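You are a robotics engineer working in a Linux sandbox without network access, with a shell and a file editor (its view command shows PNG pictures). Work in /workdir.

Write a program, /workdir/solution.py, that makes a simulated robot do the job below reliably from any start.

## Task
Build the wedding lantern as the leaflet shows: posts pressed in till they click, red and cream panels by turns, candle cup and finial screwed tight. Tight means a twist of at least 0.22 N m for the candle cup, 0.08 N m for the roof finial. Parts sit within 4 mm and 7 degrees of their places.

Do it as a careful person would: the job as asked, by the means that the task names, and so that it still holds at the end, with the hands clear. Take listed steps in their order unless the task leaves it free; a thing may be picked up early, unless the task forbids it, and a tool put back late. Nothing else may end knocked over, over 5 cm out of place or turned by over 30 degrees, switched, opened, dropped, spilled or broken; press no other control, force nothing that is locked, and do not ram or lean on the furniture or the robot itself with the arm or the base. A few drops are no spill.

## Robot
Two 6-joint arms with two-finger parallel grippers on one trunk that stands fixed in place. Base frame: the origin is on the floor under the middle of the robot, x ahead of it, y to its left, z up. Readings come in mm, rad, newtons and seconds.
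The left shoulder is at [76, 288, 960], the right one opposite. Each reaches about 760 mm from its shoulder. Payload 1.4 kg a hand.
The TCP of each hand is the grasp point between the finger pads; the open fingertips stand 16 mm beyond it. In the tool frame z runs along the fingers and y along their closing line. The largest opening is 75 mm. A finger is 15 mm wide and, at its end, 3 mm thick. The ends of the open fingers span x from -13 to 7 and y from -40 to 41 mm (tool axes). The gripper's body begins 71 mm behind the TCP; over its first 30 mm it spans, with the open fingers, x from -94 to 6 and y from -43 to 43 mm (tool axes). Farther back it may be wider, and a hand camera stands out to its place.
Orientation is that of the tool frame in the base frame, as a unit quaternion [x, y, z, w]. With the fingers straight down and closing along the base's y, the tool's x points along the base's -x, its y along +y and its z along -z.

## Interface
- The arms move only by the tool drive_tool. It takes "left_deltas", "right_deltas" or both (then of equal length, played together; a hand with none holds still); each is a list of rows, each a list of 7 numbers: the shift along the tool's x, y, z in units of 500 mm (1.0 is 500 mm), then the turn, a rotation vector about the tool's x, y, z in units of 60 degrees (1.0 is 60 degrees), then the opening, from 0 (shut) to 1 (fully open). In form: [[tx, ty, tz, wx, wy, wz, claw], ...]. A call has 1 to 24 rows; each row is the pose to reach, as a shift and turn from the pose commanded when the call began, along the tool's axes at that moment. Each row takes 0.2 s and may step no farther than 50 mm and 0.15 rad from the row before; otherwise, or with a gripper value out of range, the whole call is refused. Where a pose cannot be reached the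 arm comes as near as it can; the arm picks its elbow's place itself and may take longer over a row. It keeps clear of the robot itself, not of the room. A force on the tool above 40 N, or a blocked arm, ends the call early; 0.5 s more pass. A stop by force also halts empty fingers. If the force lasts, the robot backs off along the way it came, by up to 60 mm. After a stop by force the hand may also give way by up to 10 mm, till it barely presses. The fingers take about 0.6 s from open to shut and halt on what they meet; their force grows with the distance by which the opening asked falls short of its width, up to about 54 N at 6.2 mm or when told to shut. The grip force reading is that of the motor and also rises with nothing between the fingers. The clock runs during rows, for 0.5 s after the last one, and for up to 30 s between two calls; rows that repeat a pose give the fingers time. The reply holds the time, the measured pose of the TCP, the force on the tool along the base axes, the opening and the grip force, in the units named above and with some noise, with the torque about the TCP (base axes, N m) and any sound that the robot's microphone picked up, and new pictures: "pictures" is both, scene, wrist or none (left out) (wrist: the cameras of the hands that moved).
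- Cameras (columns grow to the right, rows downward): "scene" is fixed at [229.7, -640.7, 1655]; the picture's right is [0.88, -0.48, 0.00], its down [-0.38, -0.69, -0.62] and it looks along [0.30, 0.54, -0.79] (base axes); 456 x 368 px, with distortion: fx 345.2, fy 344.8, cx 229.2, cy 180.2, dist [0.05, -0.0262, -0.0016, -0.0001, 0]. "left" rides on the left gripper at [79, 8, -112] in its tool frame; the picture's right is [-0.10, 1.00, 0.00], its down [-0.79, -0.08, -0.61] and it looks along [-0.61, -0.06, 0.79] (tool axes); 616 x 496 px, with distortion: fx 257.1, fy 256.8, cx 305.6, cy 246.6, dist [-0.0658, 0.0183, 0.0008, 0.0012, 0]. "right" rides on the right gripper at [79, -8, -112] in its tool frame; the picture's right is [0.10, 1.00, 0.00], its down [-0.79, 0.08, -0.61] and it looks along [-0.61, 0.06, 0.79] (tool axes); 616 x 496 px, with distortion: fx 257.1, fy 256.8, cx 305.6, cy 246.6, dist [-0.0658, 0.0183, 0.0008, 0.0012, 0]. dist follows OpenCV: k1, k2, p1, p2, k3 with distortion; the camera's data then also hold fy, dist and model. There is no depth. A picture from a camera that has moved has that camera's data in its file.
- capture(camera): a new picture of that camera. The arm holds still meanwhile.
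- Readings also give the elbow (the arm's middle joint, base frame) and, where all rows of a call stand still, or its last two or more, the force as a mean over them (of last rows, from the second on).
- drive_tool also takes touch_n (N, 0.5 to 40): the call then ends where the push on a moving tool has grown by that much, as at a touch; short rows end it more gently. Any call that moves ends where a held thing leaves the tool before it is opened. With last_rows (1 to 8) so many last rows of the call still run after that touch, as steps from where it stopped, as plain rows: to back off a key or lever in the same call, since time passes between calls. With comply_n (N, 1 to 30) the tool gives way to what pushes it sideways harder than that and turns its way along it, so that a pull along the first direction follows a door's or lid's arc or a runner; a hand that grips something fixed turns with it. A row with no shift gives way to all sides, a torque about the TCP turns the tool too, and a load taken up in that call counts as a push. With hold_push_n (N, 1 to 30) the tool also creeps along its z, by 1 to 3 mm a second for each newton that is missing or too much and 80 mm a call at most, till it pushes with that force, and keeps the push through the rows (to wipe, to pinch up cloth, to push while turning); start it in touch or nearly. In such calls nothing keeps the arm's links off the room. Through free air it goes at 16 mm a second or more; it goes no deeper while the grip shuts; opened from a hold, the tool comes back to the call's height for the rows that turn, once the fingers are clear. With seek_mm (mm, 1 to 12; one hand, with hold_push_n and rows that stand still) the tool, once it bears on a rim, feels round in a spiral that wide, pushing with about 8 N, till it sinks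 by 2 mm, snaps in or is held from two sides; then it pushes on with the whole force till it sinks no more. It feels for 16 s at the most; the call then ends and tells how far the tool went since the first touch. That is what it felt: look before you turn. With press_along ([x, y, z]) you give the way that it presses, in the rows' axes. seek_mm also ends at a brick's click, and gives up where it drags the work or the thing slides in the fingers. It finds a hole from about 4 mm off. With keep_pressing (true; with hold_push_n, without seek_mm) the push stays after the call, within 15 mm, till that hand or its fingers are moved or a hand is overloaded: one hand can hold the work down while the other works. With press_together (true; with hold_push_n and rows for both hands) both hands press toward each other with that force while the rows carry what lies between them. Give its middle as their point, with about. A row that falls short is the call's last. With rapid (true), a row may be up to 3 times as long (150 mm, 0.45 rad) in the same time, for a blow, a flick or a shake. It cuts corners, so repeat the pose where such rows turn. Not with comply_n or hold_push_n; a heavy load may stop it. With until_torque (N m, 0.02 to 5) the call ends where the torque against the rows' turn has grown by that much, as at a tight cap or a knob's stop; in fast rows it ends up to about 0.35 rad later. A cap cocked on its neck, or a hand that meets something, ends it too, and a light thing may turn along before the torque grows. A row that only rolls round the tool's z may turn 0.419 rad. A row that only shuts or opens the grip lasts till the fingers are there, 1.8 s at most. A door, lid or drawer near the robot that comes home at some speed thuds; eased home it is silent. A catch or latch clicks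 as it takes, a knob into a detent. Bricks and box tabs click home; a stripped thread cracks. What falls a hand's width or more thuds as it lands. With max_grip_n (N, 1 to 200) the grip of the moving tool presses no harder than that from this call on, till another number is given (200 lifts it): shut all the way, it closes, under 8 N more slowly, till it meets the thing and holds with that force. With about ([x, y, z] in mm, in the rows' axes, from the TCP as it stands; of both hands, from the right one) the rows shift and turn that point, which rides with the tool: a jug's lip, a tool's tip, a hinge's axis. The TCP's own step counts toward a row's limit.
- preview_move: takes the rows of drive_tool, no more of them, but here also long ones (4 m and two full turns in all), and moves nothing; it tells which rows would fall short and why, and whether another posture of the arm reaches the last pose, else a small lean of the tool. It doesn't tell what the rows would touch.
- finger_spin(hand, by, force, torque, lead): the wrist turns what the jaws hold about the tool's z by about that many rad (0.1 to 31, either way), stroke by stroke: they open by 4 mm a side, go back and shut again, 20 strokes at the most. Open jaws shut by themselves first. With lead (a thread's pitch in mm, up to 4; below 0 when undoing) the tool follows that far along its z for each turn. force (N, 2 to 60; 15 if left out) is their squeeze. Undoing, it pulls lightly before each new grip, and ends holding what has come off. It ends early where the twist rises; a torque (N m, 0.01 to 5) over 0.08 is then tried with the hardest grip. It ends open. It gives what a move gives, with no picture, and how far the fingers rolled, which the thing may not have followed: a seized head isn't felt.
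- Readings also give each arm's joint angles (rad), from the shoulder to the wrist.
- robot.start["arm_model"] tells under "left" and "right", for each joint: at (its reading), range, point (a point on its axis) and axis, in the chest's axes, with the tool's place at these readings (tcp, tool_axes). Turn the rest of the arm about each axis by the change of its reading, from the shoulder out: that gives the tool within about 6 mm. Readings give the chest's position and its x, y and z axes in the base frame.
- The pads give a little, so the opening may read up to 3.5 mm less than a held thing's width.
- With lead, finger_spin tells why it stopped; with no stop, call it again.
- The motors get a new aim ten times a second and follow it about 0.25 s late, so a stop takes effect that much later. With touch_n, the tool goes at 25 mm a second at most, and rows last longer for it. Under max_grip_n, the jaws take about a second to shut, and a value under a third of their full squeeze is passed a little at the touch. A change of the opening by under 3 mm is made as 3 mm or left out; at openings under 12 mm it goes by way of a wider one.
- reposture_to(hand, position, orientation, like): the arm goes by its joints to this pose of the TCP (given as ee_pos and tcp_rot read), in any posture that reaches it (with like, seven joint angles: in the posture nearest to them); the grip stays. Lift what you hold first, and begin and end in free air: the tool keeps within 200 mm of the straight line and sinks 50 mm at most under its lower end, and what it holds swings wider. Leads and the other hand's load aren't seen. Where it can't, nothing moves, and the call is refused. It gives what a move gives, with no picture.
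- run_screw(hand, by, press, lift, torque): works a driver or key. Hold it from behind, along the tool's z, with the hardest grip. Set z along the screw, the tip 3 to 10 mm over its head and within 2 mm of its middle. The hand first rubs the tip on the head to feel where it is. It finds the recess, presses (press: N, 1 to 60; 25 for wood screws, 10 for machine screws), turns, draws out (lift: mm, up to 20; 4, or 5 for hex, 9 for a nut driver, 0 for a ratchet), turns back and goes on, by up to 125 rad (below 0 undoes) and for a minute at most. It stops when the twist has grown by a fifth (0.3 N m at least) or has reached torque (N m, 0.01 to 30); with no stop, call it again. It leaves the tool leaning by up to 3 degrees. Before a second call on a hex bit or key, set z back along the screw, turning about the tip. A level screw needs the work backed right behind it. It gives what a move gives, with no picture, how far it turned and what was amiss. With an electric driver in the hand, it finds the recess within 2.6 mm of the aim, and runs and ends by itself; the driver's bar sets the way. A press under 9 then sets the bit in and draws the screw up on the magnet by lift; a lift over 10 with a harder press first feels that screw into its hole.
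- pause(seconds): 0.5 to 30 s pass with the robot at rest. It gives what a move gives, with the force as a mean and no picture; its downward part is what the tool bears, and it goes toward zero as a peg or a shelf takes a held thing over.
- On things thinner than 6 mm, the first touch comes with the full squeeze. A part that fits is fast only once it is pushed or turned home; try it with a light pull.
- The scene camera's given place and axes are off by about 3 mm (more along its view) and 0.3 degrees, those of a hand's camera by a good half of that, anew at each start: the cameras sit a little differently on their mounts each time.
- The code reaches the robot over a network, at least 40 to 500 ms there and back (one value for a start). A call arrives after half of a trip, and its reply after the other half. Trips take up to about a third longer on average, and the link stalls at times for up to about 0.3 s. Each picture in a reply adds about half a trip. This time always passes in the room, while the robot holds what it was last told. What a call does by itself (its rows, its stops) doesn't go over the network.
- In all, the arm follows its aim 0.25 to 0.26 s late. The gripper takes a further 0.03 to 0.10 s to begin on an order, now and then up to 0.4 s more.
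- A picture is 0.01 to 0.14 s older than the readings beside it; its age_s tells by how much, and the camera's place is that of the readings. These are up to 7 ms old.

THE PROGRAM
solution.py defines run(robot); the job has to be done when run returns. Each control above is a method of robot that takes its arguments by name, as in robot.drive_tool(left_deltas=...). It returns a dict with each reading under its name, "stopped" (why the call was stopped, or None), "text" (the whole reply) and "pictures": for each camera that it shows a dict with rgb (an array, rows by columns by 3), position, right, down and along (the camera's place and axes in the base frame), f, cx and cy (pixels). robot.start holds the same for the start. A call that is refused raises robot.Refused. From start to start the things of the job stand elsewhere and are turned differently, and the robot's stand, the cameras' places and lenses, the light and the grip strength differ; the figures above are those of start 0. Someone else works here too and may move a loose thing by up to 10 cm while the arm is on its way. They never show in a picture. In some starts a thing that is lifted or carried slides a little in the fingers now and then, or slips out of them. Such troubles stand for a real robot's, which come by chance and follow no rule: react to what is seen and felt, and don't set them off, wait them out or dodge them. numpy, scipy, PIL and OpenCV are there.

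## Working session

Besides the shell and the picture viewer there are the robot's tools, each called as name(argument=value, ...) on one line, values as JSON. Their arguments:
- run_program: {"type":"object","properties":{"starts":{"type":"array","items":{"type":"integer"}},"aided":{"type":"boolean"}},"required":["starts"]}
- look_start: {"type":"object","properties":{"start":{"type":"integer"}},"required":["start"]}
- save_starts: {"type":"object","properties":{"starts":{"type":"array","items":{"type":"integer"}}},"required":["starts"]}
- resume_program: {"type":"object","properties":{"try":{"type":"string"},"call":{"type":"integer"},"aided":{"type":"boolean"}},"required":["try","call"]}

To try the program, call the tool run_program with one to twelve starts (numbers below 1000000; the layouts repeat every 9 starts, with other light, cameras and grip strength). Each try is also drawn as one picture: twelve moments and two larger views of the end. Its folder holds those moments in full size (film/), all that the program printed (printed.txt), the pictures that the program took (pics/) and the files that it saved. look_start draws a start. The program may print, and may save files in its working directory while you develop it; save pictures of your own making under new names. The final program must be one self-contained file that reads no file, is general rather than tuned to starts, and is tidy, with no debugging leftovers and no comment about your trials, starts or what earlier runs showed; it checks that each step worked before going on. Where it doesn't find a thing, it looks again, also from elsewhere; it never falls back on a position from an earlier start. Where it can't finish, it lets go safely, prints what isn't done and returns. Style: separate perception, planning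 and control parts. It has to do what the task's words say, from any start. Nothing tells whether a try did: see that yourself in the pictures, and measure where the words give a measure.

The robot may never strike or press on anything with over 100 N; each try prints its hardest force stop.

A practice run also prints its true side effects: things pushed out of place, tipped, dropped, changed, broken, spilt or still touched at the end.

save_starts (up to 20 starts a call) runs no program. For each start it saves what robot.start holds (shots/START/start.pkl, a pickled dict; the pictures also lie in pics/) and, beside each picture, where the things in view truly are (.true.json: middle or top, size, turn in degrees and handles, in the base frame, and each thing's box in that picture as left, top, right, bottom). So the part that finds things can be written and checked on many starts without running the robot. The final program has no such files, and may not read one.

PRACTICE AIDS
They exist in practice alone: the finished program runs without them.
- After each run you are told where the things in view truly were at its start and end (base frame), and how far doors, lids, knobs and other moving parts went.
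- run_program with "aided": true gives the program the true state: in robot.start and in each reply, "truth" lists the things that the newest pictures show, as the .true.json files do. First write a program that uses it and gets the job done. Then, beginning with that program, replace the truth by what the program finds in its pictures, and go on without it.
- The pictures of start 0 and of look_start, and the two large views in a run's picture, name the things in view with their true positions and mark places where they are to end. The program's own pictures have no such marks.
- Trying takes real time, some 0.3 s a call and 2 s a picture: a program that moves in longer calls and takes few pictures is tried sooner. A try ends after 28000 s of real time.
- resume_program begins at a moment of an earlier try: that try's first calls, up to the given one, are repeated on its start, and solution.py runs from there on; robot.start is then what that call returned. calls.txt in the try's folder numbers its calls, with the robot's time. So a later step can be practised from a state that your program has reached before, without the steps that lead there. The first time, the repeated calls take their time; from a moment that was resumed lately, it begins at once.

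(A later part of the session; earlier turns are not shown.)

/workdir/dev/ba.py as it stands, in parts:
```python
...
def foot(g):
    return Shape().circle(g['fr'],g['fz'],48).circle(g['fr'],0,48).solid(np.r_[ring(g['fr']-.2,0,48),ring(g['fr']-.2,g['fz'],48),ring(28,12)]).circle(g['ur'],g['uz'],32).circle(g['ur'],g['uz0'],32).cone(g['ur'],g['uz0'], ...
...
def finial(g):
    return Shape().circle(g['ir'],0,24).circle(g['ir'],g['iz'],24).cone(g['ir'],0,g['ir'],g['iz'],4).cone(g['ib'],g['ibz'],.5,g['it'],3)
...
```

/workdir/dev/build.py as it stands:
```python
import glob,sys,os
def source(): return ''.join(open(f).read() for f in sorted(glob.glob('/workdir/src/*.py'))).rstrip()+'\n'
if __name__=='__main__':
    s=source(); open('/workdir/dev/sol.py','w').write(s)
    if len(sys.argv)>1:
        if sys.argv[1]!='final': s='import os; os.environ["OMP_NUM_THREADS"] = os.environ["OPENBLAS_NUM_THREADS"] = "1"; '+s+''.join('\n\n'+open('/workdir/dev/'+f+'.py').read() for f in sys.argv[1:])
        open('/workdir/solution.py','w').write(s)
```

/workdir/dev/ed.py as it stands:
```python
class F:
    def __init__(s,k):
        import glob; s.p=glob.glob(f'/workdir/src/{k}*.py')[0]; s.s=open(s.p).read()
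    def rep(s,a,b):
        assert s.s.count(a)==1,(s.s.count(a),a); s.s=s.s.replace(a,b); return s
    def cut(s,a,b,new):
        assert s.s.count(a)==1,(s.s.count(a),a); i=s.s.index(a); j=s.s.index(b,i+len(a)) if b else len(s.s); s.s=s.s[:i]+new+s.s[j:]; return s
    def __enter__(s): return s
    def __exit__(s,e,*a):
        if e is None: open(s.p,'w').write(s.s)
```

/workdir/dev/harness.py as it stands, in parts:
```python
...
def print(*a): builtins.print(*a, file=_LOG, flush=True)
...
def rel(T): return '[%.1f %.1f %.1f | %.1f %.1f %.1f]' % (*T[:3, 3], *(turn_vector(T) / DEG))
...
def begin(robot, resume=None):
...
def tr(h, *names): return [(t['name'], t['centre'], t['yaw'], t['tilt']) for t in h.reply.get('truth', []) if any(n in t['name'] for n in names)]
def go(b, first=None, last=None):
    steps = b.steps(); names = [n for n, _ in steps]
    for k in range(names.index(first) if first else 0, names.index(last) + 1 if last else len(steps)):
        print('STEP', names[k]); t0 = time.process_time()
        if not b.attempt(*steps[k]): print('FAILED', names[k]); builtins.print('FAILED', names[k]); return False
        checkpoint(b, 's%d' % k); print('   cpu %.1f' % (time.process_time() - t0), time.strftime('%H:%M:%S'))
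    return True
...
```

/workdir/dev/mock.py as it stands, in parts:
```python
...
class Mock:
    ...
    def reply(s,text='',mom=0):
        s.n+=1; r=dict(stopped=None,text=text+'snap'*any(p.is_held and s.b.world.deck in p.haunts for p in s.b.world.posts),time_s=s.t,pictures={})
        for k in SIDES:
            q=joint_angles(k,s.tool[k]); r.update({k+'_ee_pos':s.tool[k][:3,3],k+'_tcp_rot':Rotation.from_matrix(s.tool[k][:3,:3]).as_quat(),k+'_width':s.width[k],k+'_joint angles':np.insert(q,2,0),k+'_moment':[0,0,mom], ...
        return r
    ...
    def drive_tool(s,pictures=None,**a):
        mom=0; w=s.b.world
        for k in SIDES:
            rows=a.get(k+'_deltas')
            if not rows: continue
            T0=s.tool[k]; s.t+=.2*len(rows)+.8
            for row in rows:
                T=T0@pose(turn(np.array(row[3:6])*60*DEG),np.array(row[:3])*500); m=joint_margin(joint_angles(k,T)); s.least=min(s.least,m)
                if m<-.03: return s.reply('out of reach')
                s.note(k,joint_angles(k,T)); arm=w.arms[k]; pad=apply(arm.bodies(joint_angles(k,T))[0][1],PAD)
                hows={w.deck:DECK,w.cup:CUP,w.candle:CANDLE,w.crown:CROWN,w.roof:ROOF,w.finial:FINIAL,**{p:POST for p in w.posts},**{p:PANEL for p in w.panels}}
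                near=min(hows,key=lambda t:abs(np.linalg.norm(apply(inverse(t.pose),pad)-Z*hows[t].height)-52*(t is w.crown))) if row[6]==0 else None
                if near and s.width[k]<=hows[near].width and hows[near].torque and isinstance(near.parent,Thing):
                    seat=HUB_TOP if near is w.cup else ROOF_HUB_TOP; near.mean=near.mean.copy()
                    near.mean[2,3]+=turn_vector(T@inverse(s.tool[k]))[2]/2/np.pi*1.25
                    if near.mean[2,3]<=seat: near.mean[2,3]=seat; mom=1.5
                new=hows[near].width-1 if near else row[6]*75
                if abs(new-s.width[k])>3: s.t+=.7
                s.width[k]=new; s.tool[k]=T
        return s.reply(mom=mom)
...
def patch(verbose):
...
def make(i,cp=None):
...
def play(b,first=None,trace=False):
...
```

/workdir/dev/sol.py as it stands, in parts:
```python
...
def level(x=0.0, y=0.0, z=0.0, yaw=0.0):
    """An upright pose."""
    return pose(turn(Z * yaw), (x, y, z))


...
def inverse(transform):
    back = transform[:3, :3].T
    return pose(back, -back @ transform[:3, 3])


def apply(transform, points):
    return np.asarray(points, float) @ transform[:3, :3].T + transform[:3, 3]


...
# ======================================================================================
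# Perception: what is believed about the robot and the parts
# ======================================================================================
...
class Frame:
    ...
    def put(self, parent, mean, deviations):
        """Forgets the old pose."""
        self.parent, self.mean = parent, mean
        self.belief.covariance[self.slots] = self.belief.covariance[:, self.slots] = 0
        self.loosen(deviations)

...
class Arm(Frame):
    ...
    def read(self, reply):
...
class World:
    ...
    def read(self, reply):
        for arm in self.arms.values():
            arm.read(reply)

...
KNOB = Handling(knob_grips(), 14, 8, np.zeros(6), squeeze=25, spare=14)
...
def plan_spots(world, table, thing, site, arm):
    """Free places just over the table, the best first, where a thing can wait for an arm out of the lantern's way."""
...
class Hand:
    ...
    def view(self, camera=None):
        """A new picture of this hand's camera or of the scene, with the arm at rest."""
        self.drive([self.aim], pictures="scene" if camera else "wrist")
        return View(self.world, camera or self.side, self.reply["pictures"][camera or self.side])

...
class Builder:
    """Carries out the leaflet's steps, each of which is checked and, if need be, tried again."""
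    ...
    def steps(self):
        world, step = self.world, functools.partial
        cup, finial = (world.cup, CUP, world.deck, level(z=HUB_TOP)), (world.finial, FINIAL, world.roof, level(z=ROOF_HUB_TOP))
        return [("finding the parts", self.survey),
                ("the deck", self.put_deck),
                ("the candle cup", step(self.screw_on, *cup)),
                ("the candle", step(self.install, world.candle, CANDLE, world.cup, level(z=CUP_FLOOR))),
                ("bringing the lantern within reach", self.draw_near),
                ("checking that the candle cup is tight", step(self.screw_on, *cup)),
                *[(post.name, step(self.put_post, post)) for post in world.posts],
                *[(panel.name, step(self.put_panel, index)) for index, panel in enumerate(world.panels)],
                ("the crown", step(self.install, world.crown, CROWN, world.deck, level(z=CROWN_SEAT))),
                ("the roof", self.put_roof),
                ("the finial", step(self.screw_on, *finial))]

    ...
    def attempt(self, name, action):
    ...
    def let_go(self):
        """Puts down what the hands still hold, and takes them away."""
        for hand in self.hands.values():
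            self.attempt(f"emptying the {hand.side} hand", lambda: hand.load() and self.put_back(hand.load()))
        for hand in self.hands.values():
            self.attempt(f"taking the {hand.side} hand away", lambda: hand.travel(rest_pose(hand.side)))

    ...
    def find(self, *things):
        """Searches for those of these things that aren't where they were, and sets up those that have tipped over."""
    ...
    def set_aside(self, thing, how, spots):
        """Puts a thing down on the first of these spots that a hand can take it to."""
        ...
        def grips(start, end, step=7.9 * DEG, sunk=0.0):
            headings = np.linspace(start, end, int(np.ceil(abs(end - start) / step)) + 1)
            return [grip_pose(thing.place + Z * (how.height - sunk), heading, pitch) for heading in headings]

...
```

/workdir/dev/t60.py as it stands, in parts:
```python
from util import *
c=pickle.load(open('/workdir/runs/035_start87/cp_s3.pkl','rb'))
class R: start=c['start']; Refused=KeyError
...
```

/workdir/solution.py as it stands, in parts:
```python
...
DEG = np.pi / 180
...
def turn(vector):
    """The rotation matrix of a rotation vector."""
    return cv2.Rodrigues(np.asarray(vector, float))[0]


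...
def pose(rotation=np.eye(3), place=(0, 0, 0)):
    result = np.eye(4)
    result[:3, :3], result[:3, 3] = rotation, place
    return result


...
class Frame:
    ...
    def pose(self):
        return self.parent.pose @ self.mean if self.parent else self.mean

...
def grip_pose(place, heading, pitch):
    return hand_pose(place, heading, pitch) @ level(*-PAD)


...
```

```bash
cd /workdir/dev; cat > v.py <<'EOF'
def script(robot):
    b = begin(robot); w = b.world; b.ATTEMPTS = 4; t = w.finial
    go(b, None, 'finding the parts')
    def tell(t):
        h = max(b.hands.values(), key=lambda h: h.reply['time_s']); h.view('scene'); print('   TRUTH', tr(h, 'finial'), 'believed', t.found, t.postures.index(t.shape), rel(t.pose), '#%d' % REC.n)
    for k in range(5):
        how = dataclasses.replace(KNOB, grips=KNOB.grips[k::5])
        print('STEP lean', k)
        b.attempt('knob', lambda: (b.find(t), b.set_aside(t, how, (s for s in plan_spots(w, b.table, t, w.foot.place, w.arms['right']) if math.dist(s[:3, 3], t.place) > 25)))); tell(t)
    b.let_go()
EOF
python3 build.py harness v
```

```text
(no output)
```

run_program(starts=[87,89,84], aided=true)

```text
start 87: the program ran to its end; ended at 204 s after 118 calls; force stops 0; side effects: none; picture: runs/036_start87/film.png
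truly, at the start (base frame, mm): lantern deck middle [530.0, 160.0, 756.0], turned -100.0 degrees; battery candle middle [463.0, -132.0, 768.0], turned -93.0 degrees; wedding panel middle [467.0, -233.0, 803.0], turned -100.0 degrees; blossom panel middle [439.0, -393.0, 803.0], turned -100.0 degrees; wedding panel middle [457.0, -287.0, 803.0], turned -100.0 degrees; blossom panel middle [430.0, -446.0, 803.0], turned -100.0 degrees; wedding panel middle [448.0, -340.0, 803.0], turned -100.0 degrees; blossom panel middle [420.0, -499.0, 803.0], turned -100.0 degrees; lantern crown middle [551.0, 350.0, 748.0], turned -101.0 degrees; lantern roof middle [714.0, 213.0, 772.0], turned -92.0 degrees; candle cup middle [491.0, 22.0, 754.0], turned -110.0 degrees; lantern post middle [537.0, -246.0, 818.0], turned -100.0 degrees; lantern post middle [527.0, -299.0, 818.0], turned -100.0 degrees; lantern post middle [518.0, -352.0, 818.0], turned -100.0 degrees; lantern post middle [509.0, -405.0, 818.0], turned -100.0 degrees; lantern post middle [500.0, -459.0, 818.0], turned -100.0 degrees
truly, at the end (base frame, mm): lantern deck middle [530.0, 160.0, 756.0], turned -100.0 degrees; battery candle middle [463.0, -132.0, 768.0], turned -93.0 degrees; wedding panel middle [467.0, -233.0, 803.0], turned -100.0 degrees; blossom panel middle [439.0, -393.0, 803.0], turned -100.0 degrees; wedding panel middle [457.0, -287.0, 803.0], turned -100.0 degrees; blossom panel middle [430.0, -446.0, 803.0], turned -100.0 degrees; wedding panel middle [448.0, -340.0, 803.0], turned -100.0 degrees; blossom panel middle [420.0, -499.0, 803.0], turned -100.0 degrees; lantern crown middle [551.0, 350.0, 748.0], turned -101.0 degrees; lantern roof middle [714.0, 213.0, 772.0], turned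 -92.0 degrees; candle cup middle [491.0, 22.0, 754.0], turned -110.0 degrees; lantern post middle [537.0, -246.0, 818.0], turned -100.0 degrees; lantern post middle [527.0, -299.0, 818.0], turned -100.0 degrees; lantern post middle [518.0, -352.0, 818.0], turned -100.0 degrees; lantern post middle [509.0, -405.0, 818.0], turned -100.0 degrees; lantern post middle [500.0, -459.0, 818.0], turned -100.0 degrees

start 89: the program ran to its end; ended at 139 s after 89 calls; force stops 0; side effects: none; picture: runs/036_start89/film.png
truly, at the start (base frame, mm): lantern deck middle [491.0, 201.0, 756.0], turned -94.0 degrees; battery candle middle [461.0, -7.0, 768.0], turned -109.0 degrees; wedding panel middle [502.0, -159.0, 803.0], turned -93.0 degrees; blossom panel middle [492.0, -321.0, 803.0], turned -93.0 degrees; wedding panel middle [498.0, -213.0, 803.0], turned -93.0 degrees; blossom panel middle [489.0, -375.0, 803.0], turned -93.0 degrees; wedding panel middle [495.0, -267.0, 803.0], turned -93.0 degrees; blossom panel middle [485.0, -429.0, 803.0], turned -93.0 degrees; lantern crown middle [529.0, 404.0, 748.0], turned -90.0 degrees; lantern roof middle [742.0, 285.0, 772.0], turned -64.0 degrees; candle cup middle [476.0, 74.0, 754.0], turned -81.0 degrees; lantern post middle [572.0, -163.0, 818.0], turned -93.0 degrees; lantern post middle [569.0, -217.0, 818.0], turned -93.0 degrees; lantern post middle [566.0, -271.0, 818.0], turned -93.0 degrees; lantern post middle [563.0, -325.0, 818.0], turned -93.0 degrees; lantern post middle [560.0, -379.0, 818.0], turned -93.0 degrees
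truly, at the end (base frame, mm): lantern deck middle [491.0, 201.0, 756.0], turned -94.0 degrees; battery candle middle [461.0, -7.0, 768.0], turned -109.0 degrees; wedding panel middle [502.0, -159.0, 803.0], turned -93.0 degrees; blossom panel middle [492.0, -321.0, 803.0], turned -93.0 degrees; wedding panel middle [498.0, -213.0, 803.0], turned -93.0 degrees; blossom panel middle [489.0, -375.0, 803.0], turned -93.0 degrees; wedding panel middle [495.0, -267.0, 803.0], turned -93.0 degrees; blossom panel middle [485.0, -429.0, 803.0], turned -93.0 degrees; lantern crown middle [529.0, 404.0, 748.0], turned -90.0 degrees; lantern roof middle [742.0, 285.0, 772.0], turned -64.0 degrees; candle cup middle [476.0, 74.0, 754.0], turned -81.0 degrees; lantern post middle [572.0, -163.0, 818.0], turned -93.0 degrees; lantern post middle [569.0, -217.0, 818.0], turned -93.0 degrees; lantern post middle [566.0, -271.0, 818.0], turned -93.0 degrees; lantern post middle [563.0, -325.0, 818.0], turned -93.0 degrees; lantern post middle [560.0, -379.0, 818.0], turned -93.0 degrees

start 84: the program ran to its end; ended at 161 s after 102 calls; force stops 0; side effects: none; picture: runs/036_start84/film.png
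truly, at the start (base frame, mm): lantern deck middle [499.0, 119.0, 756.0], turned -108.0 degrees; battery candle middle [461.0, -57.0, 768.0], turned -100.0 degrees; wedding panel middle [548.0, -308.0, 803.0], turned -122.0 degrees; blossom panel middle [463.0, -446.0, 803.0], turned -122.0 degrees; wedding panel middle [520.0, -354.0, 803.0], turned -122.0 degrees; blossom panel middle [434.0, -492.0, 803.0], turned -122.0 degrees; wedding panel middle [491.0, -400.0, 803.0], turned -122.0 degrees; blossom panel middle [406.0, -538.0, 803.0], turned -122.0 degrees; lantern crown middle [535.0, 305.0, 748.0], turned -93.0 degrees; lantern roof middle [685.0, 157.0, 772.0], turned -100.0 degrees; candle cup middle [465.0, -1.0, 754.0], turned -86.0 degrees; lantern post middle [608.0, -346.0, 818.0], turned -122.0 degrees; lantern post middle [580.0, -391.0, 818.0], turned -122.0 degrees; lantern post middle [552.0, -437.0, 818.0], turned -122.0 degrees; lantern post middle [523.0, -483.0, 818.0], turned -122.0 degrees; lantern post middle [495.0, -529.0, 818.0], turned -122.0 degrees
truly, at the end (base frame, mm): lantern deck middle [499.0, 119.0, 756.0], turned -108.0 degrees; battery candle middle [461.0, -57.0, 768.0], turned -100.0 degrees; wedding panel middle [548.0, -308.0, 803.0], turned -122.0 degrees; blossom panel middle [463.0, -446.0, 803.0], turned -122.0 degrees; wedding panel middle [520.0, -354.0, 803.0], turned -122.0 degrees; blossom panel middle [434.0, -492.0, 803.0], turned -122.0 degrees; wedding panel middle [491.0, -400.0, 803.0], turned -122.0 degrees; blossom panel middle [406.0, -538.0, 803.0], turned -122.0 degrees; lantern crown middle [535.0, 305.0, 748.0], turned -93.0 degrees; lantern roof middle [685.0, 157.0, 772.0], turned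 -100.0 degrees; candle cup middle [465.0, -1.0, 754.0], turned -86.0 degrees; lantern post middle [608.0, -346.0, 818.0], turned -122.0 degrees; lantern post middle [580.0, -391.0, 818.0], turned -122.0 degrees; lantern post middle [552.0, -437.0, 818.0], turned -122.0 degrees; lantern post middle [523.0, -483.0, 818.0], turned -122.0 degrees; lantern post middle [495.0, -529.0, 818.0], turned -122.0 degrees
```

```bash
cd /workdir/runs; for d in 036*; do echo == $d; grep -v "look #" $d/log.txt | sed -n '/STEP lean 0/,$p' | cut -c1-170; done
```

```text
== 036_start84
STEP lean 0
knob: the finial isn't where it was
   confirmed finial 0 None [411.0 -189.9 740.0 | 0.0 -0.0 -0.0]
   width 12.6 #20
     held True [5.5 11.5 34.9 | 44.7 -154.2 32.0] 12.2
   TRUTH [] believed True 0 [400.5 -235.4 740.0 | 0.0 0.0 -9.9] #31
STEP lean 1
   width 12.6 #38
     match [-2.5 -0.9 2.0 | -0.5 1.4 -0.3]
     held True [4.7 4.8 34.4 | 30.9 -165.1 16.1] 12.6
   TRUTH [] believed True 0 [405.4 -210.1 740.0 | 0.0 0.0 -0.4] #47
STEP lean 2
   width 12.6 #53
     held True [5.2 0.2 35.1 | 14.8 -168.6 -1.2] 12.6
   TRUTH [('roof finial', [412.0, -233.0, 757.0], -66.0, 0)] believed True 0 [400.1 -235.0 740.1 | 0.0 0.0 -0.1] #62
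STEP lean 3
   width 12.6 #68
     match [-4.1 -0.0 2.0 | 0.0 4.4 1.0]
     held False [7.6 -5.4 33.3 | -2.4 -164.7 -18.8] 12.6
knob: the finial doesn't show in the fingers
   width 12.6 #72
     match [4.0 0.0 -1.0 | -0.0 -4.5 -1.0]
     held True [3.4 -5.6 35.4 | -1.7 -169.3 -19.2] 12.6
   TRUTH [('roof finial', [411.0, -235.0, 757.0], -78.0, 0)] believed True 0 [399.8 -238.4 740.0 | -0.0 0.0 -11.0] #83
STEP lean 4
   width 12.6 #91
     held True [6.3 -11.3 34.5 | -3.3 -165.8 -38.2] 12.6
   TRUTH [('roof finial', [417.0, -206.0, 757.0], -77.0, 0)] believed True 0 [405.8 -209.9 740.0 | -0.0 0.0 -9.9] #100
== 036_start87
STEP lean 0
   width 12.5 #17
     held True [17.9 11.4 30.7 | 33.1 -139.3 25.7] 12.5
   TRUTH [] believed True 0 [677.7 -294.9 740.0 | -0.0 -0.0 39.7] #27
STEP lean 1
   #33 drive_tool stopped in row 1 (right hand): the held thing left the tool; the commanded pose is now the measured one []
knob: stopped in row 1 (right hand): the held thing left the tool; the commanded pose is now the measured one
   width 12.7 #34
   width 12.7 #42
     held True [20.0 5.7 30.7 | 17.5 -136.8 11.0] 12.7
   TRUTH [] believed True 0 [670.9 -320.9 740.0 | 0.0 -0.0 40.0] #54
STEP lean 2
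   width 22.0 #62
knob: the fingers missed the finial
   confirmed finial 0 None [669.6 -322.0 740.1 | -0.0 -0.0 0.0]
   width 12.6 #71
     held True [21.9 0.1 27.5 | 56.2 -120.4 -25.9] 12.6
   TRUTH [] believed True 0 [666.0 -350.0 740.0 | -0.0 -0.0 0.1] #83
STEP lean 3
   width 12.7 #92
     match [0.1 -0.1 0.9 | -3.9 -1.4 -1.0]
     held True [19.8 -5.2 28.2 | -85.0 -112.4 15.1] 12.7
   TRUTH [] believed True 0 [662.6 -376.4 740.1 | 0.0 -0.0 -0.7] #101
STEP lean 4
   width 12.5 #107
     held True [10.8 -11.8 33.6 | -99.6 -109.4 -9.5] 12.5
   TRUTH [('roof finial', [667.0, -359.0, 757.0], -52.0, 0)] believed True 0 [668.6 -352.2 740.0 | 0.0 0.0 -0.2] #116
== 036_start89
STEP lean 0
   width 12.5 #17
     held True [10.1 11.5 33.4 | 45.2 -145.2 27.0] 12.5
   TRUTH [] believed True 0 [445.1 -540.9 740.0 | 0.0 0.0 -40.4] #27
STEP lean 1
   width 12.8 #33
     held True [3.5 5.7 34.6 | 30.6 -164.0 16.0] 12.8
   TRUTH [] believed True 0 [470.0 -540.9 740.0 | 0.0 0.0 -39.8] #42
STEP lean 2
   width 12.5 #48
     held True [4.7 0.0 35.1 | 14.8 -168.8 -1.3] 12.5
   TRUTH [] believed True 0 [445.0 -541.0 740.0 | 0.0 0.0 -40.1] #57
STEP lean 3
   width 12.8 #63
     held True [4.9 -5.7 34.6 | -1.6 -168.1 -19.0] 12.8
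   TRUTH [] believed True 0 [470.4 -540.7 740.0 | -0.0 0.0 -40.0] #72
STEP lean 4
   width 12.5 #78
     held True [4.9 -11.3 33.9 | -3.3 -165.7 -38.1] 12.5
   TRUTH [] believed True 0 [445.6 -540.5 740.0 | -0.0 0.0 -49.4] #87
```

```bash
cd /workdir/dev; python3 - <<'EOF'
s=open('mock.py').read()
s=s.replace("new=hows[near].width-1 if near else row[6]*75","new=hows[near].width-1 if near else row[6]*75\n                if near is w.finial and apply(inverse(near.pose),pad)[2]>21: new=13")
open('mock.py','w').write(s)
EOF
cat > t62.py <<'EOF'
from mock import *
patch(False); Builder.ATTEMPTS=4
b=make(0,'035_start87/cp_s3'); w=b.world
w.finial.put(None,level(575,-214.2,740),np.zeros(6))
play(b,'bringing the lantern within reach'); print(w.finial.parent.name)
EOF
(timeout 500 python3 t62.py > /tmp/a.txt 2>&1 & timeout 500 python3 mock2.py 100 101 102 103 104 105 > /tmp/b.txt 2>&1; wait); cat /tmp/a.txt /tmp/b.txt
```

```text
  t 970 calls 519 pics 151 cpu 30 least 0.06 66/9 23/61 32/58 29/49 35/49 34/47 37/47 40/52 50/31 50/49 57/49 49/71 54/33 60/49 45/67 44/60 259/59
roof
100  t 1392 calls 747 pics 203 cpu 31 least 0.08 19/9 49/51 294/46 48/63 62/54 20/57 31/53 32/47 29/58 43/48 37/46 38/51 55/30 53/47 53/37 48/55 53/31 60/49 54/65 47/46 261/37
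101    ! post 1: the place of the post 1 is out of reach [('post 1', -12)]
    ! the crown: there is no free way for the arm [('crown', -11)]
    ! the crown: there is no free way for the arm [('crown', -11)]
    ! the crown: there is no free way for the arm [('crown', -11)]
  t 1375 calls 739 pics 208 cpu 36 least 0.14 21/9 50/60 255/48 46/58 59/57 18/63 46/34 35/38 31/52 36/54 34/57 38/61 51/34 50/56 57/49 49/73 56/35 61/54 67/44 48/44 262/52
102    ! the finial: the place of the finial is out of reach [('finial', -12)]
    ! the finial: the place of the finial is out of reach [('finial', -12)]
  t 1376 calls 736 pics 201 cpu 33 least 0.04 20/9 44/62 268/52 39/56 24/62 19/64 34/61 33/52 36/47 36/53 38/51 39/52 53/37 52/55 56/51 50/64 56/32 59/56 46/59 42/51 325/54
103  t 1378 calls 745 pics 201 cpu 35 least 0.06 19/9 45/59 282/49 48/59 67/57 19/62 33/59 34/36 31/50 36/50 38/51 39/53 52/33 51/55 59/47 49/72 56/33 59/48 55/65 45/57 257/51
104    ! post 2: the place of the post 2 is out of reach [('post 2', -12)]
    ! the roof: the place of the roof is out of reach [('roof', -11)]
    ! the roof: the place of the roof is out of reach [('roof', -11)]
  t 1535 calls 828 pics 224 cpu 38 least 0.09 19/9 45/45 336/47 39/55 60/55 19/60 37/58 44/47 33/55 36/39 39/54 42/48 56/31 50/45 64/50 50/69 57/34 62/57 47/50 137/50 259/56
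105  t 1371 calls 746 pics 201 cpu 35 least 0.08 19/9 48/64 293/46 30/64 69/55 20/63 32/48 33/50 30/50 35/51 37/55 37/58 49/30 49/52 64/49 48/73 54/33 59/49 45/58 45/50 269/52
```

```bash
cd /workdir/runs; for s in 100 101 84; do echo == $s; grep -E "STEP|checkpoint" 035_start$s/log.txt | awk '/STEP/{n=$0} /checkpoint/{t=($7>$8)?$7:$8; printf "%s:%d ", substr(n,6,12), t-p; p=t} END{print ""}'; grep -E "stroke|height|^[a-z].*:" 035_start$s/log.txt | cut -c1-40 | tr '\n' ';' | sed 's/   height//g; s/ \[[^;]*//g' | cut -c1-2500; echo; done
```

```text
== 100
finding the :25 the deck:76 the candle c:309 the candle:89 bringing the:70 checking tha:23 post 1:41 post 2:78 post 3:51 post 4:43 post 5:49 post 6:48 red panel 1:79 red panel 2:77 red panel 3:135 cream panel :82 cream panel :78 cream panel :78 the crown:56 the roof:59 the finial:344 
   stroke left 70 60; 4.45 left 4.40; 3.97 left 3.92; 3.51 left 3.43; 3.12 left 2.95; 2.61 left 2.46; 2.11 left 1.97; 1.58 left 1.49; 1.10 left 1.00; 0.76 left 1.00; 0.58 left 0.76; 0.40 left 0.58; -0.03 left 0.40;the candle: the candle doesn't go in;   stroke right 110 10;post 2: the post 2 doesn't go in;red panel 3: the red panel 3 doesn't go ;   stroke right 110 35; 7.38 left 6.81; 6.64 left 5.97; 6.04 left 5.14; 5.53 left 4.30; 4.81 left 3.46; 4.00 left 2.62; 3.44 left 1.79; 2.65 left 0.95; 2.26 left 0.95; 1.90 left 0.95; 1.61 left 0.95;

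== 101
finding the :25 the deck:52 the candle c:272 the candle:42 bringing the:57 checking tha:21 post 1:37 post 2:38 post 3:36 post 4:42 post 5:43 post 6:46 red panel 1:85 red panel 2:72 red panel 3:79 cream panel :67 cream panel :82 cream panel :71 the crown:50 the roof:60 the finial:333 
   stroke left 100 60; 4.31 left 4.28; 3.59 left 3.58; 2.94 left 2.89; 2.15 left 2.19; 1.46 left 1.45; 0.96 left 1.10; 0.73 left 0.96; 0.37 left 0.73; 0.04 left 0.37;   stroke right 110 10;red panel 1: the red panel 1 isn't where;   stroke right 110 30; 7.40 left 7.01; 6.92 left 6.17; 6.06 left 5.33; 5.26 left 4.50; 4.41 left 3.66; 3.68 left 2.82; 3.05 left 1.98; 2.40 left 1.15; 1.94 left 1.15; 1.61 left 1.15; 1.04 left 1.15;

== 84
finding the :23 the deck:56 the candle c:218 the candle:32 bringing the:47 checking tha:18 post 1:38 post 2:37 post 3:41 post 4:38 post 5:45 post 6:44 red panel 1:93 red panel 2:62 red panel 3:69 cream panel :66 cream panel :58 cream panel :64 the crown:44 the roof:48 the finial:279 
   stroke right 110 30; 4.47 left 4.06; 3.82 left 3.30; 3.10 left 2.53; 2.33 left 1.77; 1.55 left 1.01; 1.06 left 1.01; 0.74 left 1.01; 0.26 left 0.74;   stroke right 110 10;red panel 1: the red panel 1 doesn't go ;   stroke right 110 30; 7.06 left 6.83; 6.42 left 5.99; 5.69 left 5.15; 4.97 left 4.32; 4.32 left 3.48; 3.63 left 2.64; 3.03 left 1.80; 2.46 left 0.97; 2.08 left 0.97; 1.72 left 0.97; 1.23 left 0.97;
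```

```bash
cd /workdir/dev; python3 - <<'EOF'
from ed import F
with F('e') as f:
    f.cut('    return [(pitch / 40 + abs(lean) / 15,','def panel_grips','''    groups = []
    for pitch, lean in itertools.product(range(10, 70, 10), range(-26, 27, 13)):
        grip = pose(turn(X * lean * DEG), Z * FINIAL_KNOB) @ grip_pose((0, 0, 0), 0, pitch * DEG)
        groups.append((pitch / 40 + abs(lean) / 15, [level(yaw=heading * DEG) @ grip for heading in range(0, 360, 10)]))
    return groups


''')
with F('b') as f:
    f.rep('RACK_TOP = 26.0\n','FINIAL_KNOB = 26.0\nRACK_TOP = 26.0\n')
EOF
python3 build.py final; grep -n "def knob_grips" -A14 ../solution.py; python3 -m pyflakes ../solution.py 2>&1 | head; awk '{ if (length($0)>m) m=length($0)} END{print m}' ../solution.py; grep -n "open(\|pickle\|print(" ../solution.py; cp -r ../src ../src_bak12; timeout 300 python3 t62.py
```

```text
1360:def knob_grips():
1361-    """Grips on the finial's knob, which lets the fingers lean to either side."""
1362-    groups = []
1363-    for pitch, lean in itertools.product(range(10, 70, 10), range(-26, 27, 13)):
1364-        grip = pose(turn(X * lean * DEG), Z * FINIAL_KNOB) @ grip_pose((0, 0, 0), 0, pitch * DEG)
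1365-        groups.append((pitch / 40 + abs(lean) / 15, [level(yaw=heading * DEG) @ grip for heading in range(0, 360, 10)]))
1366-    return groups
1367-
1368-
1369-def panel_grips():
1370-    groups = []
1371-    for pitch, ahead, depth in itertools.product(range(-15, 60, 5), (0, 5, 9), (5, 9, 14)):
1372-        grip = grip_pose((0, ahead, PANEL_TOP - depth), np.pi / 2, pitch * DEG)
1373-        groups.append((abs(pitch - 15) / 60 + ahead / 30 + (14 - depth) / 30, [grip, level(yaw=np.pi) @ grip]))
1374-    return groups
python3.13: No module named pyflakes
135
2045:        print("Not done: " + ", ".join(name for name, _ in steps) if steps else "The lantern is built.")
2054:                print(f"{name}: {trouble}")
  t 970 calls 519 pics 151 cpu 31 least 0.06 66/9 23/61 32/58 29/49 35/49 34/47 37/47 40/52 50/31 50/49 57/49 49/71 54/33 60/49 45/67 44/60 259/59
roof
```

```bash
cd /workdir/src; cat c_belief.py | sed -n 1,323p
```

```text
# ======================================================================================
# Perception: what is believed about the robot and the parts
# ======================================================================================

def spread(tilt, yaw, across, up):
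    """Standard deviations of a twist; the angles are given in degrees."""
    return np.array([tilt * DEG, tilt * DEG, yaw * DEG, across, across, up])


class Belief:
    """The joint covariance of all frames."""

    def __init__(self):
        self.frames, self.covariance = [], np.zeros((0, 0))

    def add(self, frame, deviations):
        self.frames.append(frame)
        start = len(self.covariance)
        self.covariance = block_diag(self.covariance, np.diag(np.square(deviations)))
        return np.arange(start, len(self.covariance))

    def shift(self, step):
        for frame in self.frames:
            frame.shift(step[frame.slots])

    def means(self):
        return [frame.mean.copy() for frame in self.frames]

    def restore(self, means):
        for frame, mean in zip(self.frames, means):
            frame.mean = mean.copy()

    @contextlib.contextmanager
    def on_trial(self):
        """Whatever is learnt inside this block is forgotten after it."""
        means, covariance = self.means(), self.covariance.copy()
        yield
        self.restore(means)
        self.covariance = covariance

    def gain(self, jacobian, information, noise):
        """The Kalman gain for a measurement given by its information, blurred by a noise."""
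        cross = self.covariance @ jacobian.T
        return cross @ np.linalg.inv(np.eye(len(noise)) + information @ (jacobian @ cross + noise))

    def sharpen(self, jacobian, information, noise):
        change = self.gain(jacobian, information, noise) @ information @ jacobian @ self.covariance
        self.covariance -= (change + change.T) / 2

    def measure(self, jacobian, residual, deviations):
        """Takes in a direct measurement."""
        information, noise = np.diag(1 / np.square(deviations)), np.zeros((len(residual),) * 2)
        self.shift(self.gain(jacobian, information, noise) @ information @ residual)
        self.sharpen(jacobian, information, noise)


class Frame:
    """A frame with an uncertain pose in its parent, or in the room where it has none."""

    def __init__(self, belief, parent, mean, deviations):
        self.belief, self.parent, self.mean = belief, parent, mean
        self.slots = belief.add(self, deviations)

    @property
    def pose(self):
        return self.parent.pose @ self.mean if self.parent else self.mean

    @property
    def place(self):
        return self.pose[:3, 3]

    def parent_twist(self):
        return self.parent.twist() if self.parent else np.zeros((6, len(self.belief.covariance)))

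    def twist(self):
        """How this frame moves in the room with each of the belief's unknowns."""
        result = self.parent_twist()
        result[:, self.slots] += adjoint(self.pose)
        return result

    def twist_against(self, other):
        """How this frame moves against another one, in its own axes."""
        return adjoint(inverse(self.pose)) @ (self.twist() - other.twist())

    def shift(self, step):
        self.mean = self.mean @ pose(turn(step[:3]), step[3:])

    def rides_on(self, other):
        return self is other or (self.parent is not None and self.parent.rides_on(other))

    def loosen(self, deviations, about=np.eye(4)):
        """Allows for an unseen small motion, given in the axes of a pose in this frame."""
        root = adjoint(about) * deviations
        self.belief.covariance[np.ix_(self.slots, self.slots)] += root @ root.T

    def put(self, parent, mean, deviations):
        """Forgets the old pose."""
        self.parent, self.mean = parent, mean
        self.belief.covariance[self.slots] = self.belief.covariance[:, self.slots] = 0
        self.loosen(deviations)

    def attach(self, parent):
        """Lets the frame ride on another parent from now on, without moving it."""
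        where, before = self.pose, self.twist()
        self.parent, self.mean = parent, inverse(parent.pose) @ where if parent else where
        change = np.eye(len(self.belief.covariance))
        change[self.slots] = adjoint(inverse(where)) @ (before - self.parent_twist())
        self.belief.covariance = change @ self.belief.covariance @ change.T


class Arm(Frame):
    """The true tool frame of an arm.

    Its unknowns are the joints' offsets, their sag under gravity, a part of the joints' error
    that changes as they move, shifts at the shoulder and at the tool, and the play of the first
    joint: half its width, and where in it the arm now lies.
    """

    OFFSET, SAG, DRIFT, BASE, TIP = slice(0, 6), slice(6, 12), slice(12, 18), slice(18, 21), slice(21, 24)
    PLAY, SLACK = 24, 25
    STRETCHED = 50 * DEG                    # with a straighter elbow the readings are less to be trusted
    DRIFT_SIZE = np.array([0.08, 0.15, 0.2, 0.3, 0.25, 0.25]) * DEG

    def __init__(self, belief, trunk, side):
        deviations = np.r_[np.array([1, 2, 2, 3, 2, 2]) * DEG, np.array([0, 1, 1, 1, 0.5, 0.5]) * DEG,
                           self.DRIFT_SIZE, [2.0] * 3, [1.0] * 3, 0.04 * DEG, 0.15 * DEG]
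        super().__init__(belief, trunk, np.r_[np.zeros(24), 0.19 * DEG, 0], deviations)
        self.side, self.reading, self.angles, self.width = side, None, None, FULL_OPENING
        self.motor = None                   # the last angle of the first joint's motor
        self.cached = None, None

    def read(self, reply):
        side = self.side
        self.reading = pose(Rotation.from_quat(reply[f"{side}_tcp_rot"]).as_matrix(), reply[f"{side}_ee_pos"])
        angles = joint_angles(side, self.reading)
        rough = np.delete(reply[f"{side}_joint angles"], 2)
        if angles is None or np.abs(angles - rough).max() > 0.02:
            angles = rough
        if self.angles is not None:
            travel = np.abs(angles - self.angles)
            self.drift(np.exp(-travel / 0.6 - travel.max() / 3), min(travel.max() * 10, 0.08))
            self.take_up_play(angles[0])
            stretch = min(angles[2], self.STRETCHED) - min(self.angles[2], self.STRETCHED)
            slots = self.slots[self.BASE]
            self.belief.covariance[slots, slots] += (np.array([0.35, 0.35, 0.2]) * stretch / DEG) ** 2
        self.angles, self.motor, self.width = angles, angles[0], reply[f"{side}_width"]
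        self.cached = None, None

    def take_up_play(self, motor):
        """Follows the first joint's motor, which drags the arm along only at the ends of the play.

        After a long step the arm coasts on, to anywhere in the play.
        """
        step, self.motor = motor - self.motor, motor
        play, slack, covariance = self.slots[self.PLAY], self.slots[self.SLACK], self.belief.covariance
        self.mean[self.SLACK] -= step
        if abs(step) > DEG:
            self.mean[self.SLACK] = covariance[slack] = covariance[:, slack] = 0
            covariance[slack, slack] = self.mean[self.PLAY] ** 2
        elif abs(self.mean[self.SLACK]) > abs(self.mean[self.PLAY]) + 0.05 * DEG:
            sign = np.sign(self.mean[self.SLACK])
            self.mean[self.SLACK] = sign * self.mean[self.PLAY]
            covariance[slack] = sign * covariance[play]
            covariance[:, slack] = sign * covariance[:, play]
        covariance[slack, slack] += min(abs(step), 0.05 * DEG) ** 2

    def drift(self, kept, jitter):
        slots, covariance = self.slots[self.DRIFT], self.belief.covariance
        self.mean[self.DRIFT] *= kept
        covariance[slots] *= kept[:, None]
        covariance[:, slots] *= kept
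        covariance[slots, slots] += (1 - kept ** 2 + jitter) * self.DRIFT_SIZE ** 2

    def allow_for_contact(self):
        """An arm that bears on something bends more than its motors tell."""
        slots = self.slots[self.DRIFT]
        self.belief.covariance[slots, slots] += (3 * self.DRIFT_SIZE) ** 2

    def shift(self, step):
        self.mean = self.mean + step

    def gravity(self, angles):
        """The hand's weight as a torque on each joint, in units of a 300 mm lever."""
        frames, axes = joint_frames(self.side, angles)
        levers = apply(frames[-1], (-44, 0, -110)) - frames[:6, :3, 3]
        return (np.cross(levers, -Z) * axes).sum(1) / 300

    def joint_error(self, angles):
        error = self.mean[self.OFFSET] + self.mean[self.SAG] * self.gravity(angles) + self.mean[self.DRIFT]
        error[0] += self.mean[self.SLACK]
        return error

    def chain(self, angles):
        """The true frames and axes of the joints, on the trunk, at these readings."""
        frames, axes = joint_frames(self.side, angles + self.joint_error(angles))
        frames[:, :3, 3] += self.mean[self.BASE]
        frames[-1] = frames[-1] @ level(*self.mean[self.TIP])
        return frames, axes

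    def present_chain(self):
        if self.cached[0] != self.mean.tobytes():
            frames, axes = self.chain(self.angles)
            frames[-1] = frames[-1] @ inverse(tool_pose(self.side, self.angles)) @ self.reading
            self.cached = self.mean.tobytes(), (frames, axes, self.gravity(self.angles))
        return self.cached[1]

    @property
    def pose(self):
        return self.parent.pose @ self.present_chain()[0][-1]

    def reach(self, places):
        """How far places lie from the shoulder, as seen from above."""
        shoulder = apply(self.parent.pose, SHOULDER[self.side] + self.mean[self.BASE])
        return np.linalg.norm((places - shoulder)[..., :2], axis=-1)

    def twist(self):
        frames, axes, gravity = self.present_chain()
        joints = np.c_[axes, np.cross(frames[:6, :3, 3], axes)].T
        own = np.c_[joints, joints * gravity, joints, np.eye(6)[:, 3:], adjoint(frames[-1])[:, 3:],
                    np.zeros(6), joints[:, 0]]
        result = self.parent.twist()
        result[:, self.slots] += adjoint(self.parent.pose) @ own
        return result

    def angles_for(self, target):
        """The joint readings at which the tool truly has this pose, or None."""
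        local = shifted(inverse(self.parent.pose) @ target @ level(*-self.mean[self.TIP]), -self.mean[self.BASE])
        true = joint_angles(self.side, local)
        if true is None:
            return None
        angles = true - self.joint_error(true - self.mean[self.OFFSET])
        step = angles[0] - self.angles[0]
        if abs(step) > 0.03 * DEG:
            angles[0] += self.mean[self.SLACK] + np.sign(step) * abs(self.mean[self.PLAY]) * (abs(step) < DEG)
        return angles

    def bodies(self, angles=None, width=None):
        """The gripper, its camera and the links as pairs of shape and pose."""
        frames = self.parent.pose @ (self.present_chain() if angles is None else self.chain(angles))[0]
        gripper = gripper_shape(round(self.width if width is None else width))
        links = [(shape, frames[joint]) for joint, shape in LINK_SHAPES.items()]
        return [(gripper, frames[-1]), (CAMERA_SHAPE, frames[-1])] + links


class Thing(Frame):
    """A part of the lantern, or the rack. It counts only once it has been found."""

    def __init__(self, belief, name, shape, tilts):
        super().__init__(belief, None, np.eye(4), np.zeros(6))
        self.name, self.shape, self.found, self.clicked = name, shape, False, False
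        self.postures = [shape] + [Tipped(shape, tilt) for tilt in tilts]   # in which it can rest on the table
        self.haunts = {}                    # its poses on the things that it has stood on or is meant for

    @property
    def root(self):
        """The lowest thing of those that this one stands on."""
        return self.parent.root if isinstance(self.parent, Thing) else self

    @property
    def is_held(self):
        return isinstance(self.parent, Arm)

    @property
    def is_tipped(self):
        return isinstance(self.shape, Tipped)


def camera_pose(picture):
    axes = np.array([picture["right"], picture["down"], picture["along"]], float).T
    return pose(Rotation.from_matrix(axes).as_matrix(), picture["position"])


class World:
    """The arms, the cameras and the parts."""

    def __init__(self, start):
        belief = self.belief = Belief()
        trunk = Frame(belief, None, np.eye(4), spread(0.5, 0.3, 5, 3))
        self.arms = {side: Arm(belief, trunk, side) for side in SIDES}
        self.read(start)
        self.cameras = {"scene": Frame(belief, None, camera_pose(start["pictures"]["scene"]), spread(0.3, 0.3, 3, 5))}
        for side, arm in self.arms.items():
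            mount = inverse(arm.reading) @ camera_pose(start["pictures"][side])
            self.cameras[side] = Frame(belief, arm, mount, spread(0.25, 0.25, 1.3, 1.8))
        self.things = []
        self.rack, self.foot = self.add("rack", rack_shape()), self.add("foot", foot_shape())
        self.deck, self.roof = self.add("deck", deck_shape()), self.add("roof", roof_shape())
        self.crown, self.cup = self.add("crown", crown_shape()), self.add("candle cup", cup_shape(), 54, 88, 180)
        self.candle, self.finial = self.add("candle", candle_shape(), 90), self.add("finial", finial_shape(), 90)
        self.loose = list(self.things)
        self.posts = [self.add(f"post {index + 1}", post_shape()) for index in range(6)]
        self.panels = [self.add(f"{name} panel {index + 1}", panel_shape(colour))
                       for name, colour in (("red", "red"), ("cream", "white")) for index in range(3)]
        for index, (post, panel) in enumerate(zip(self.posts, self.panels)):
            post.put(self.rack, post_in_rack(index), spread(0.4, 0, 0.4, 0.2))
            panel.put(self.rack, panel_in_rack(index), spread(0.4, 0.4, 0.4, 0.2))

    def add(self, name, shape, *tilts):
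        self.things.append(Thing(self.belief, name, shape, tilts))
        return self.things[-1]

    def read(self, reply):
        for arm in self.arms.values():
            arm.read(reply)

    def known(self):
        return [thing for thing in self.things if thing.found]

    def load_of(self, carrier):
        """The carrier, if it is a part, and all that rides on it."""
        return [thing for thing in self.things if thing.rides_on(carrier)]

    def mark(self, thing, found):
        for rider in self.load_of(thing):
            rider.found = found

    def lose(self, thing):
        if not thing.is_held:
            thing.haunts[thing.parent] = thing.mean
        thing.attach(None)
        self.mark(thing, False)
```

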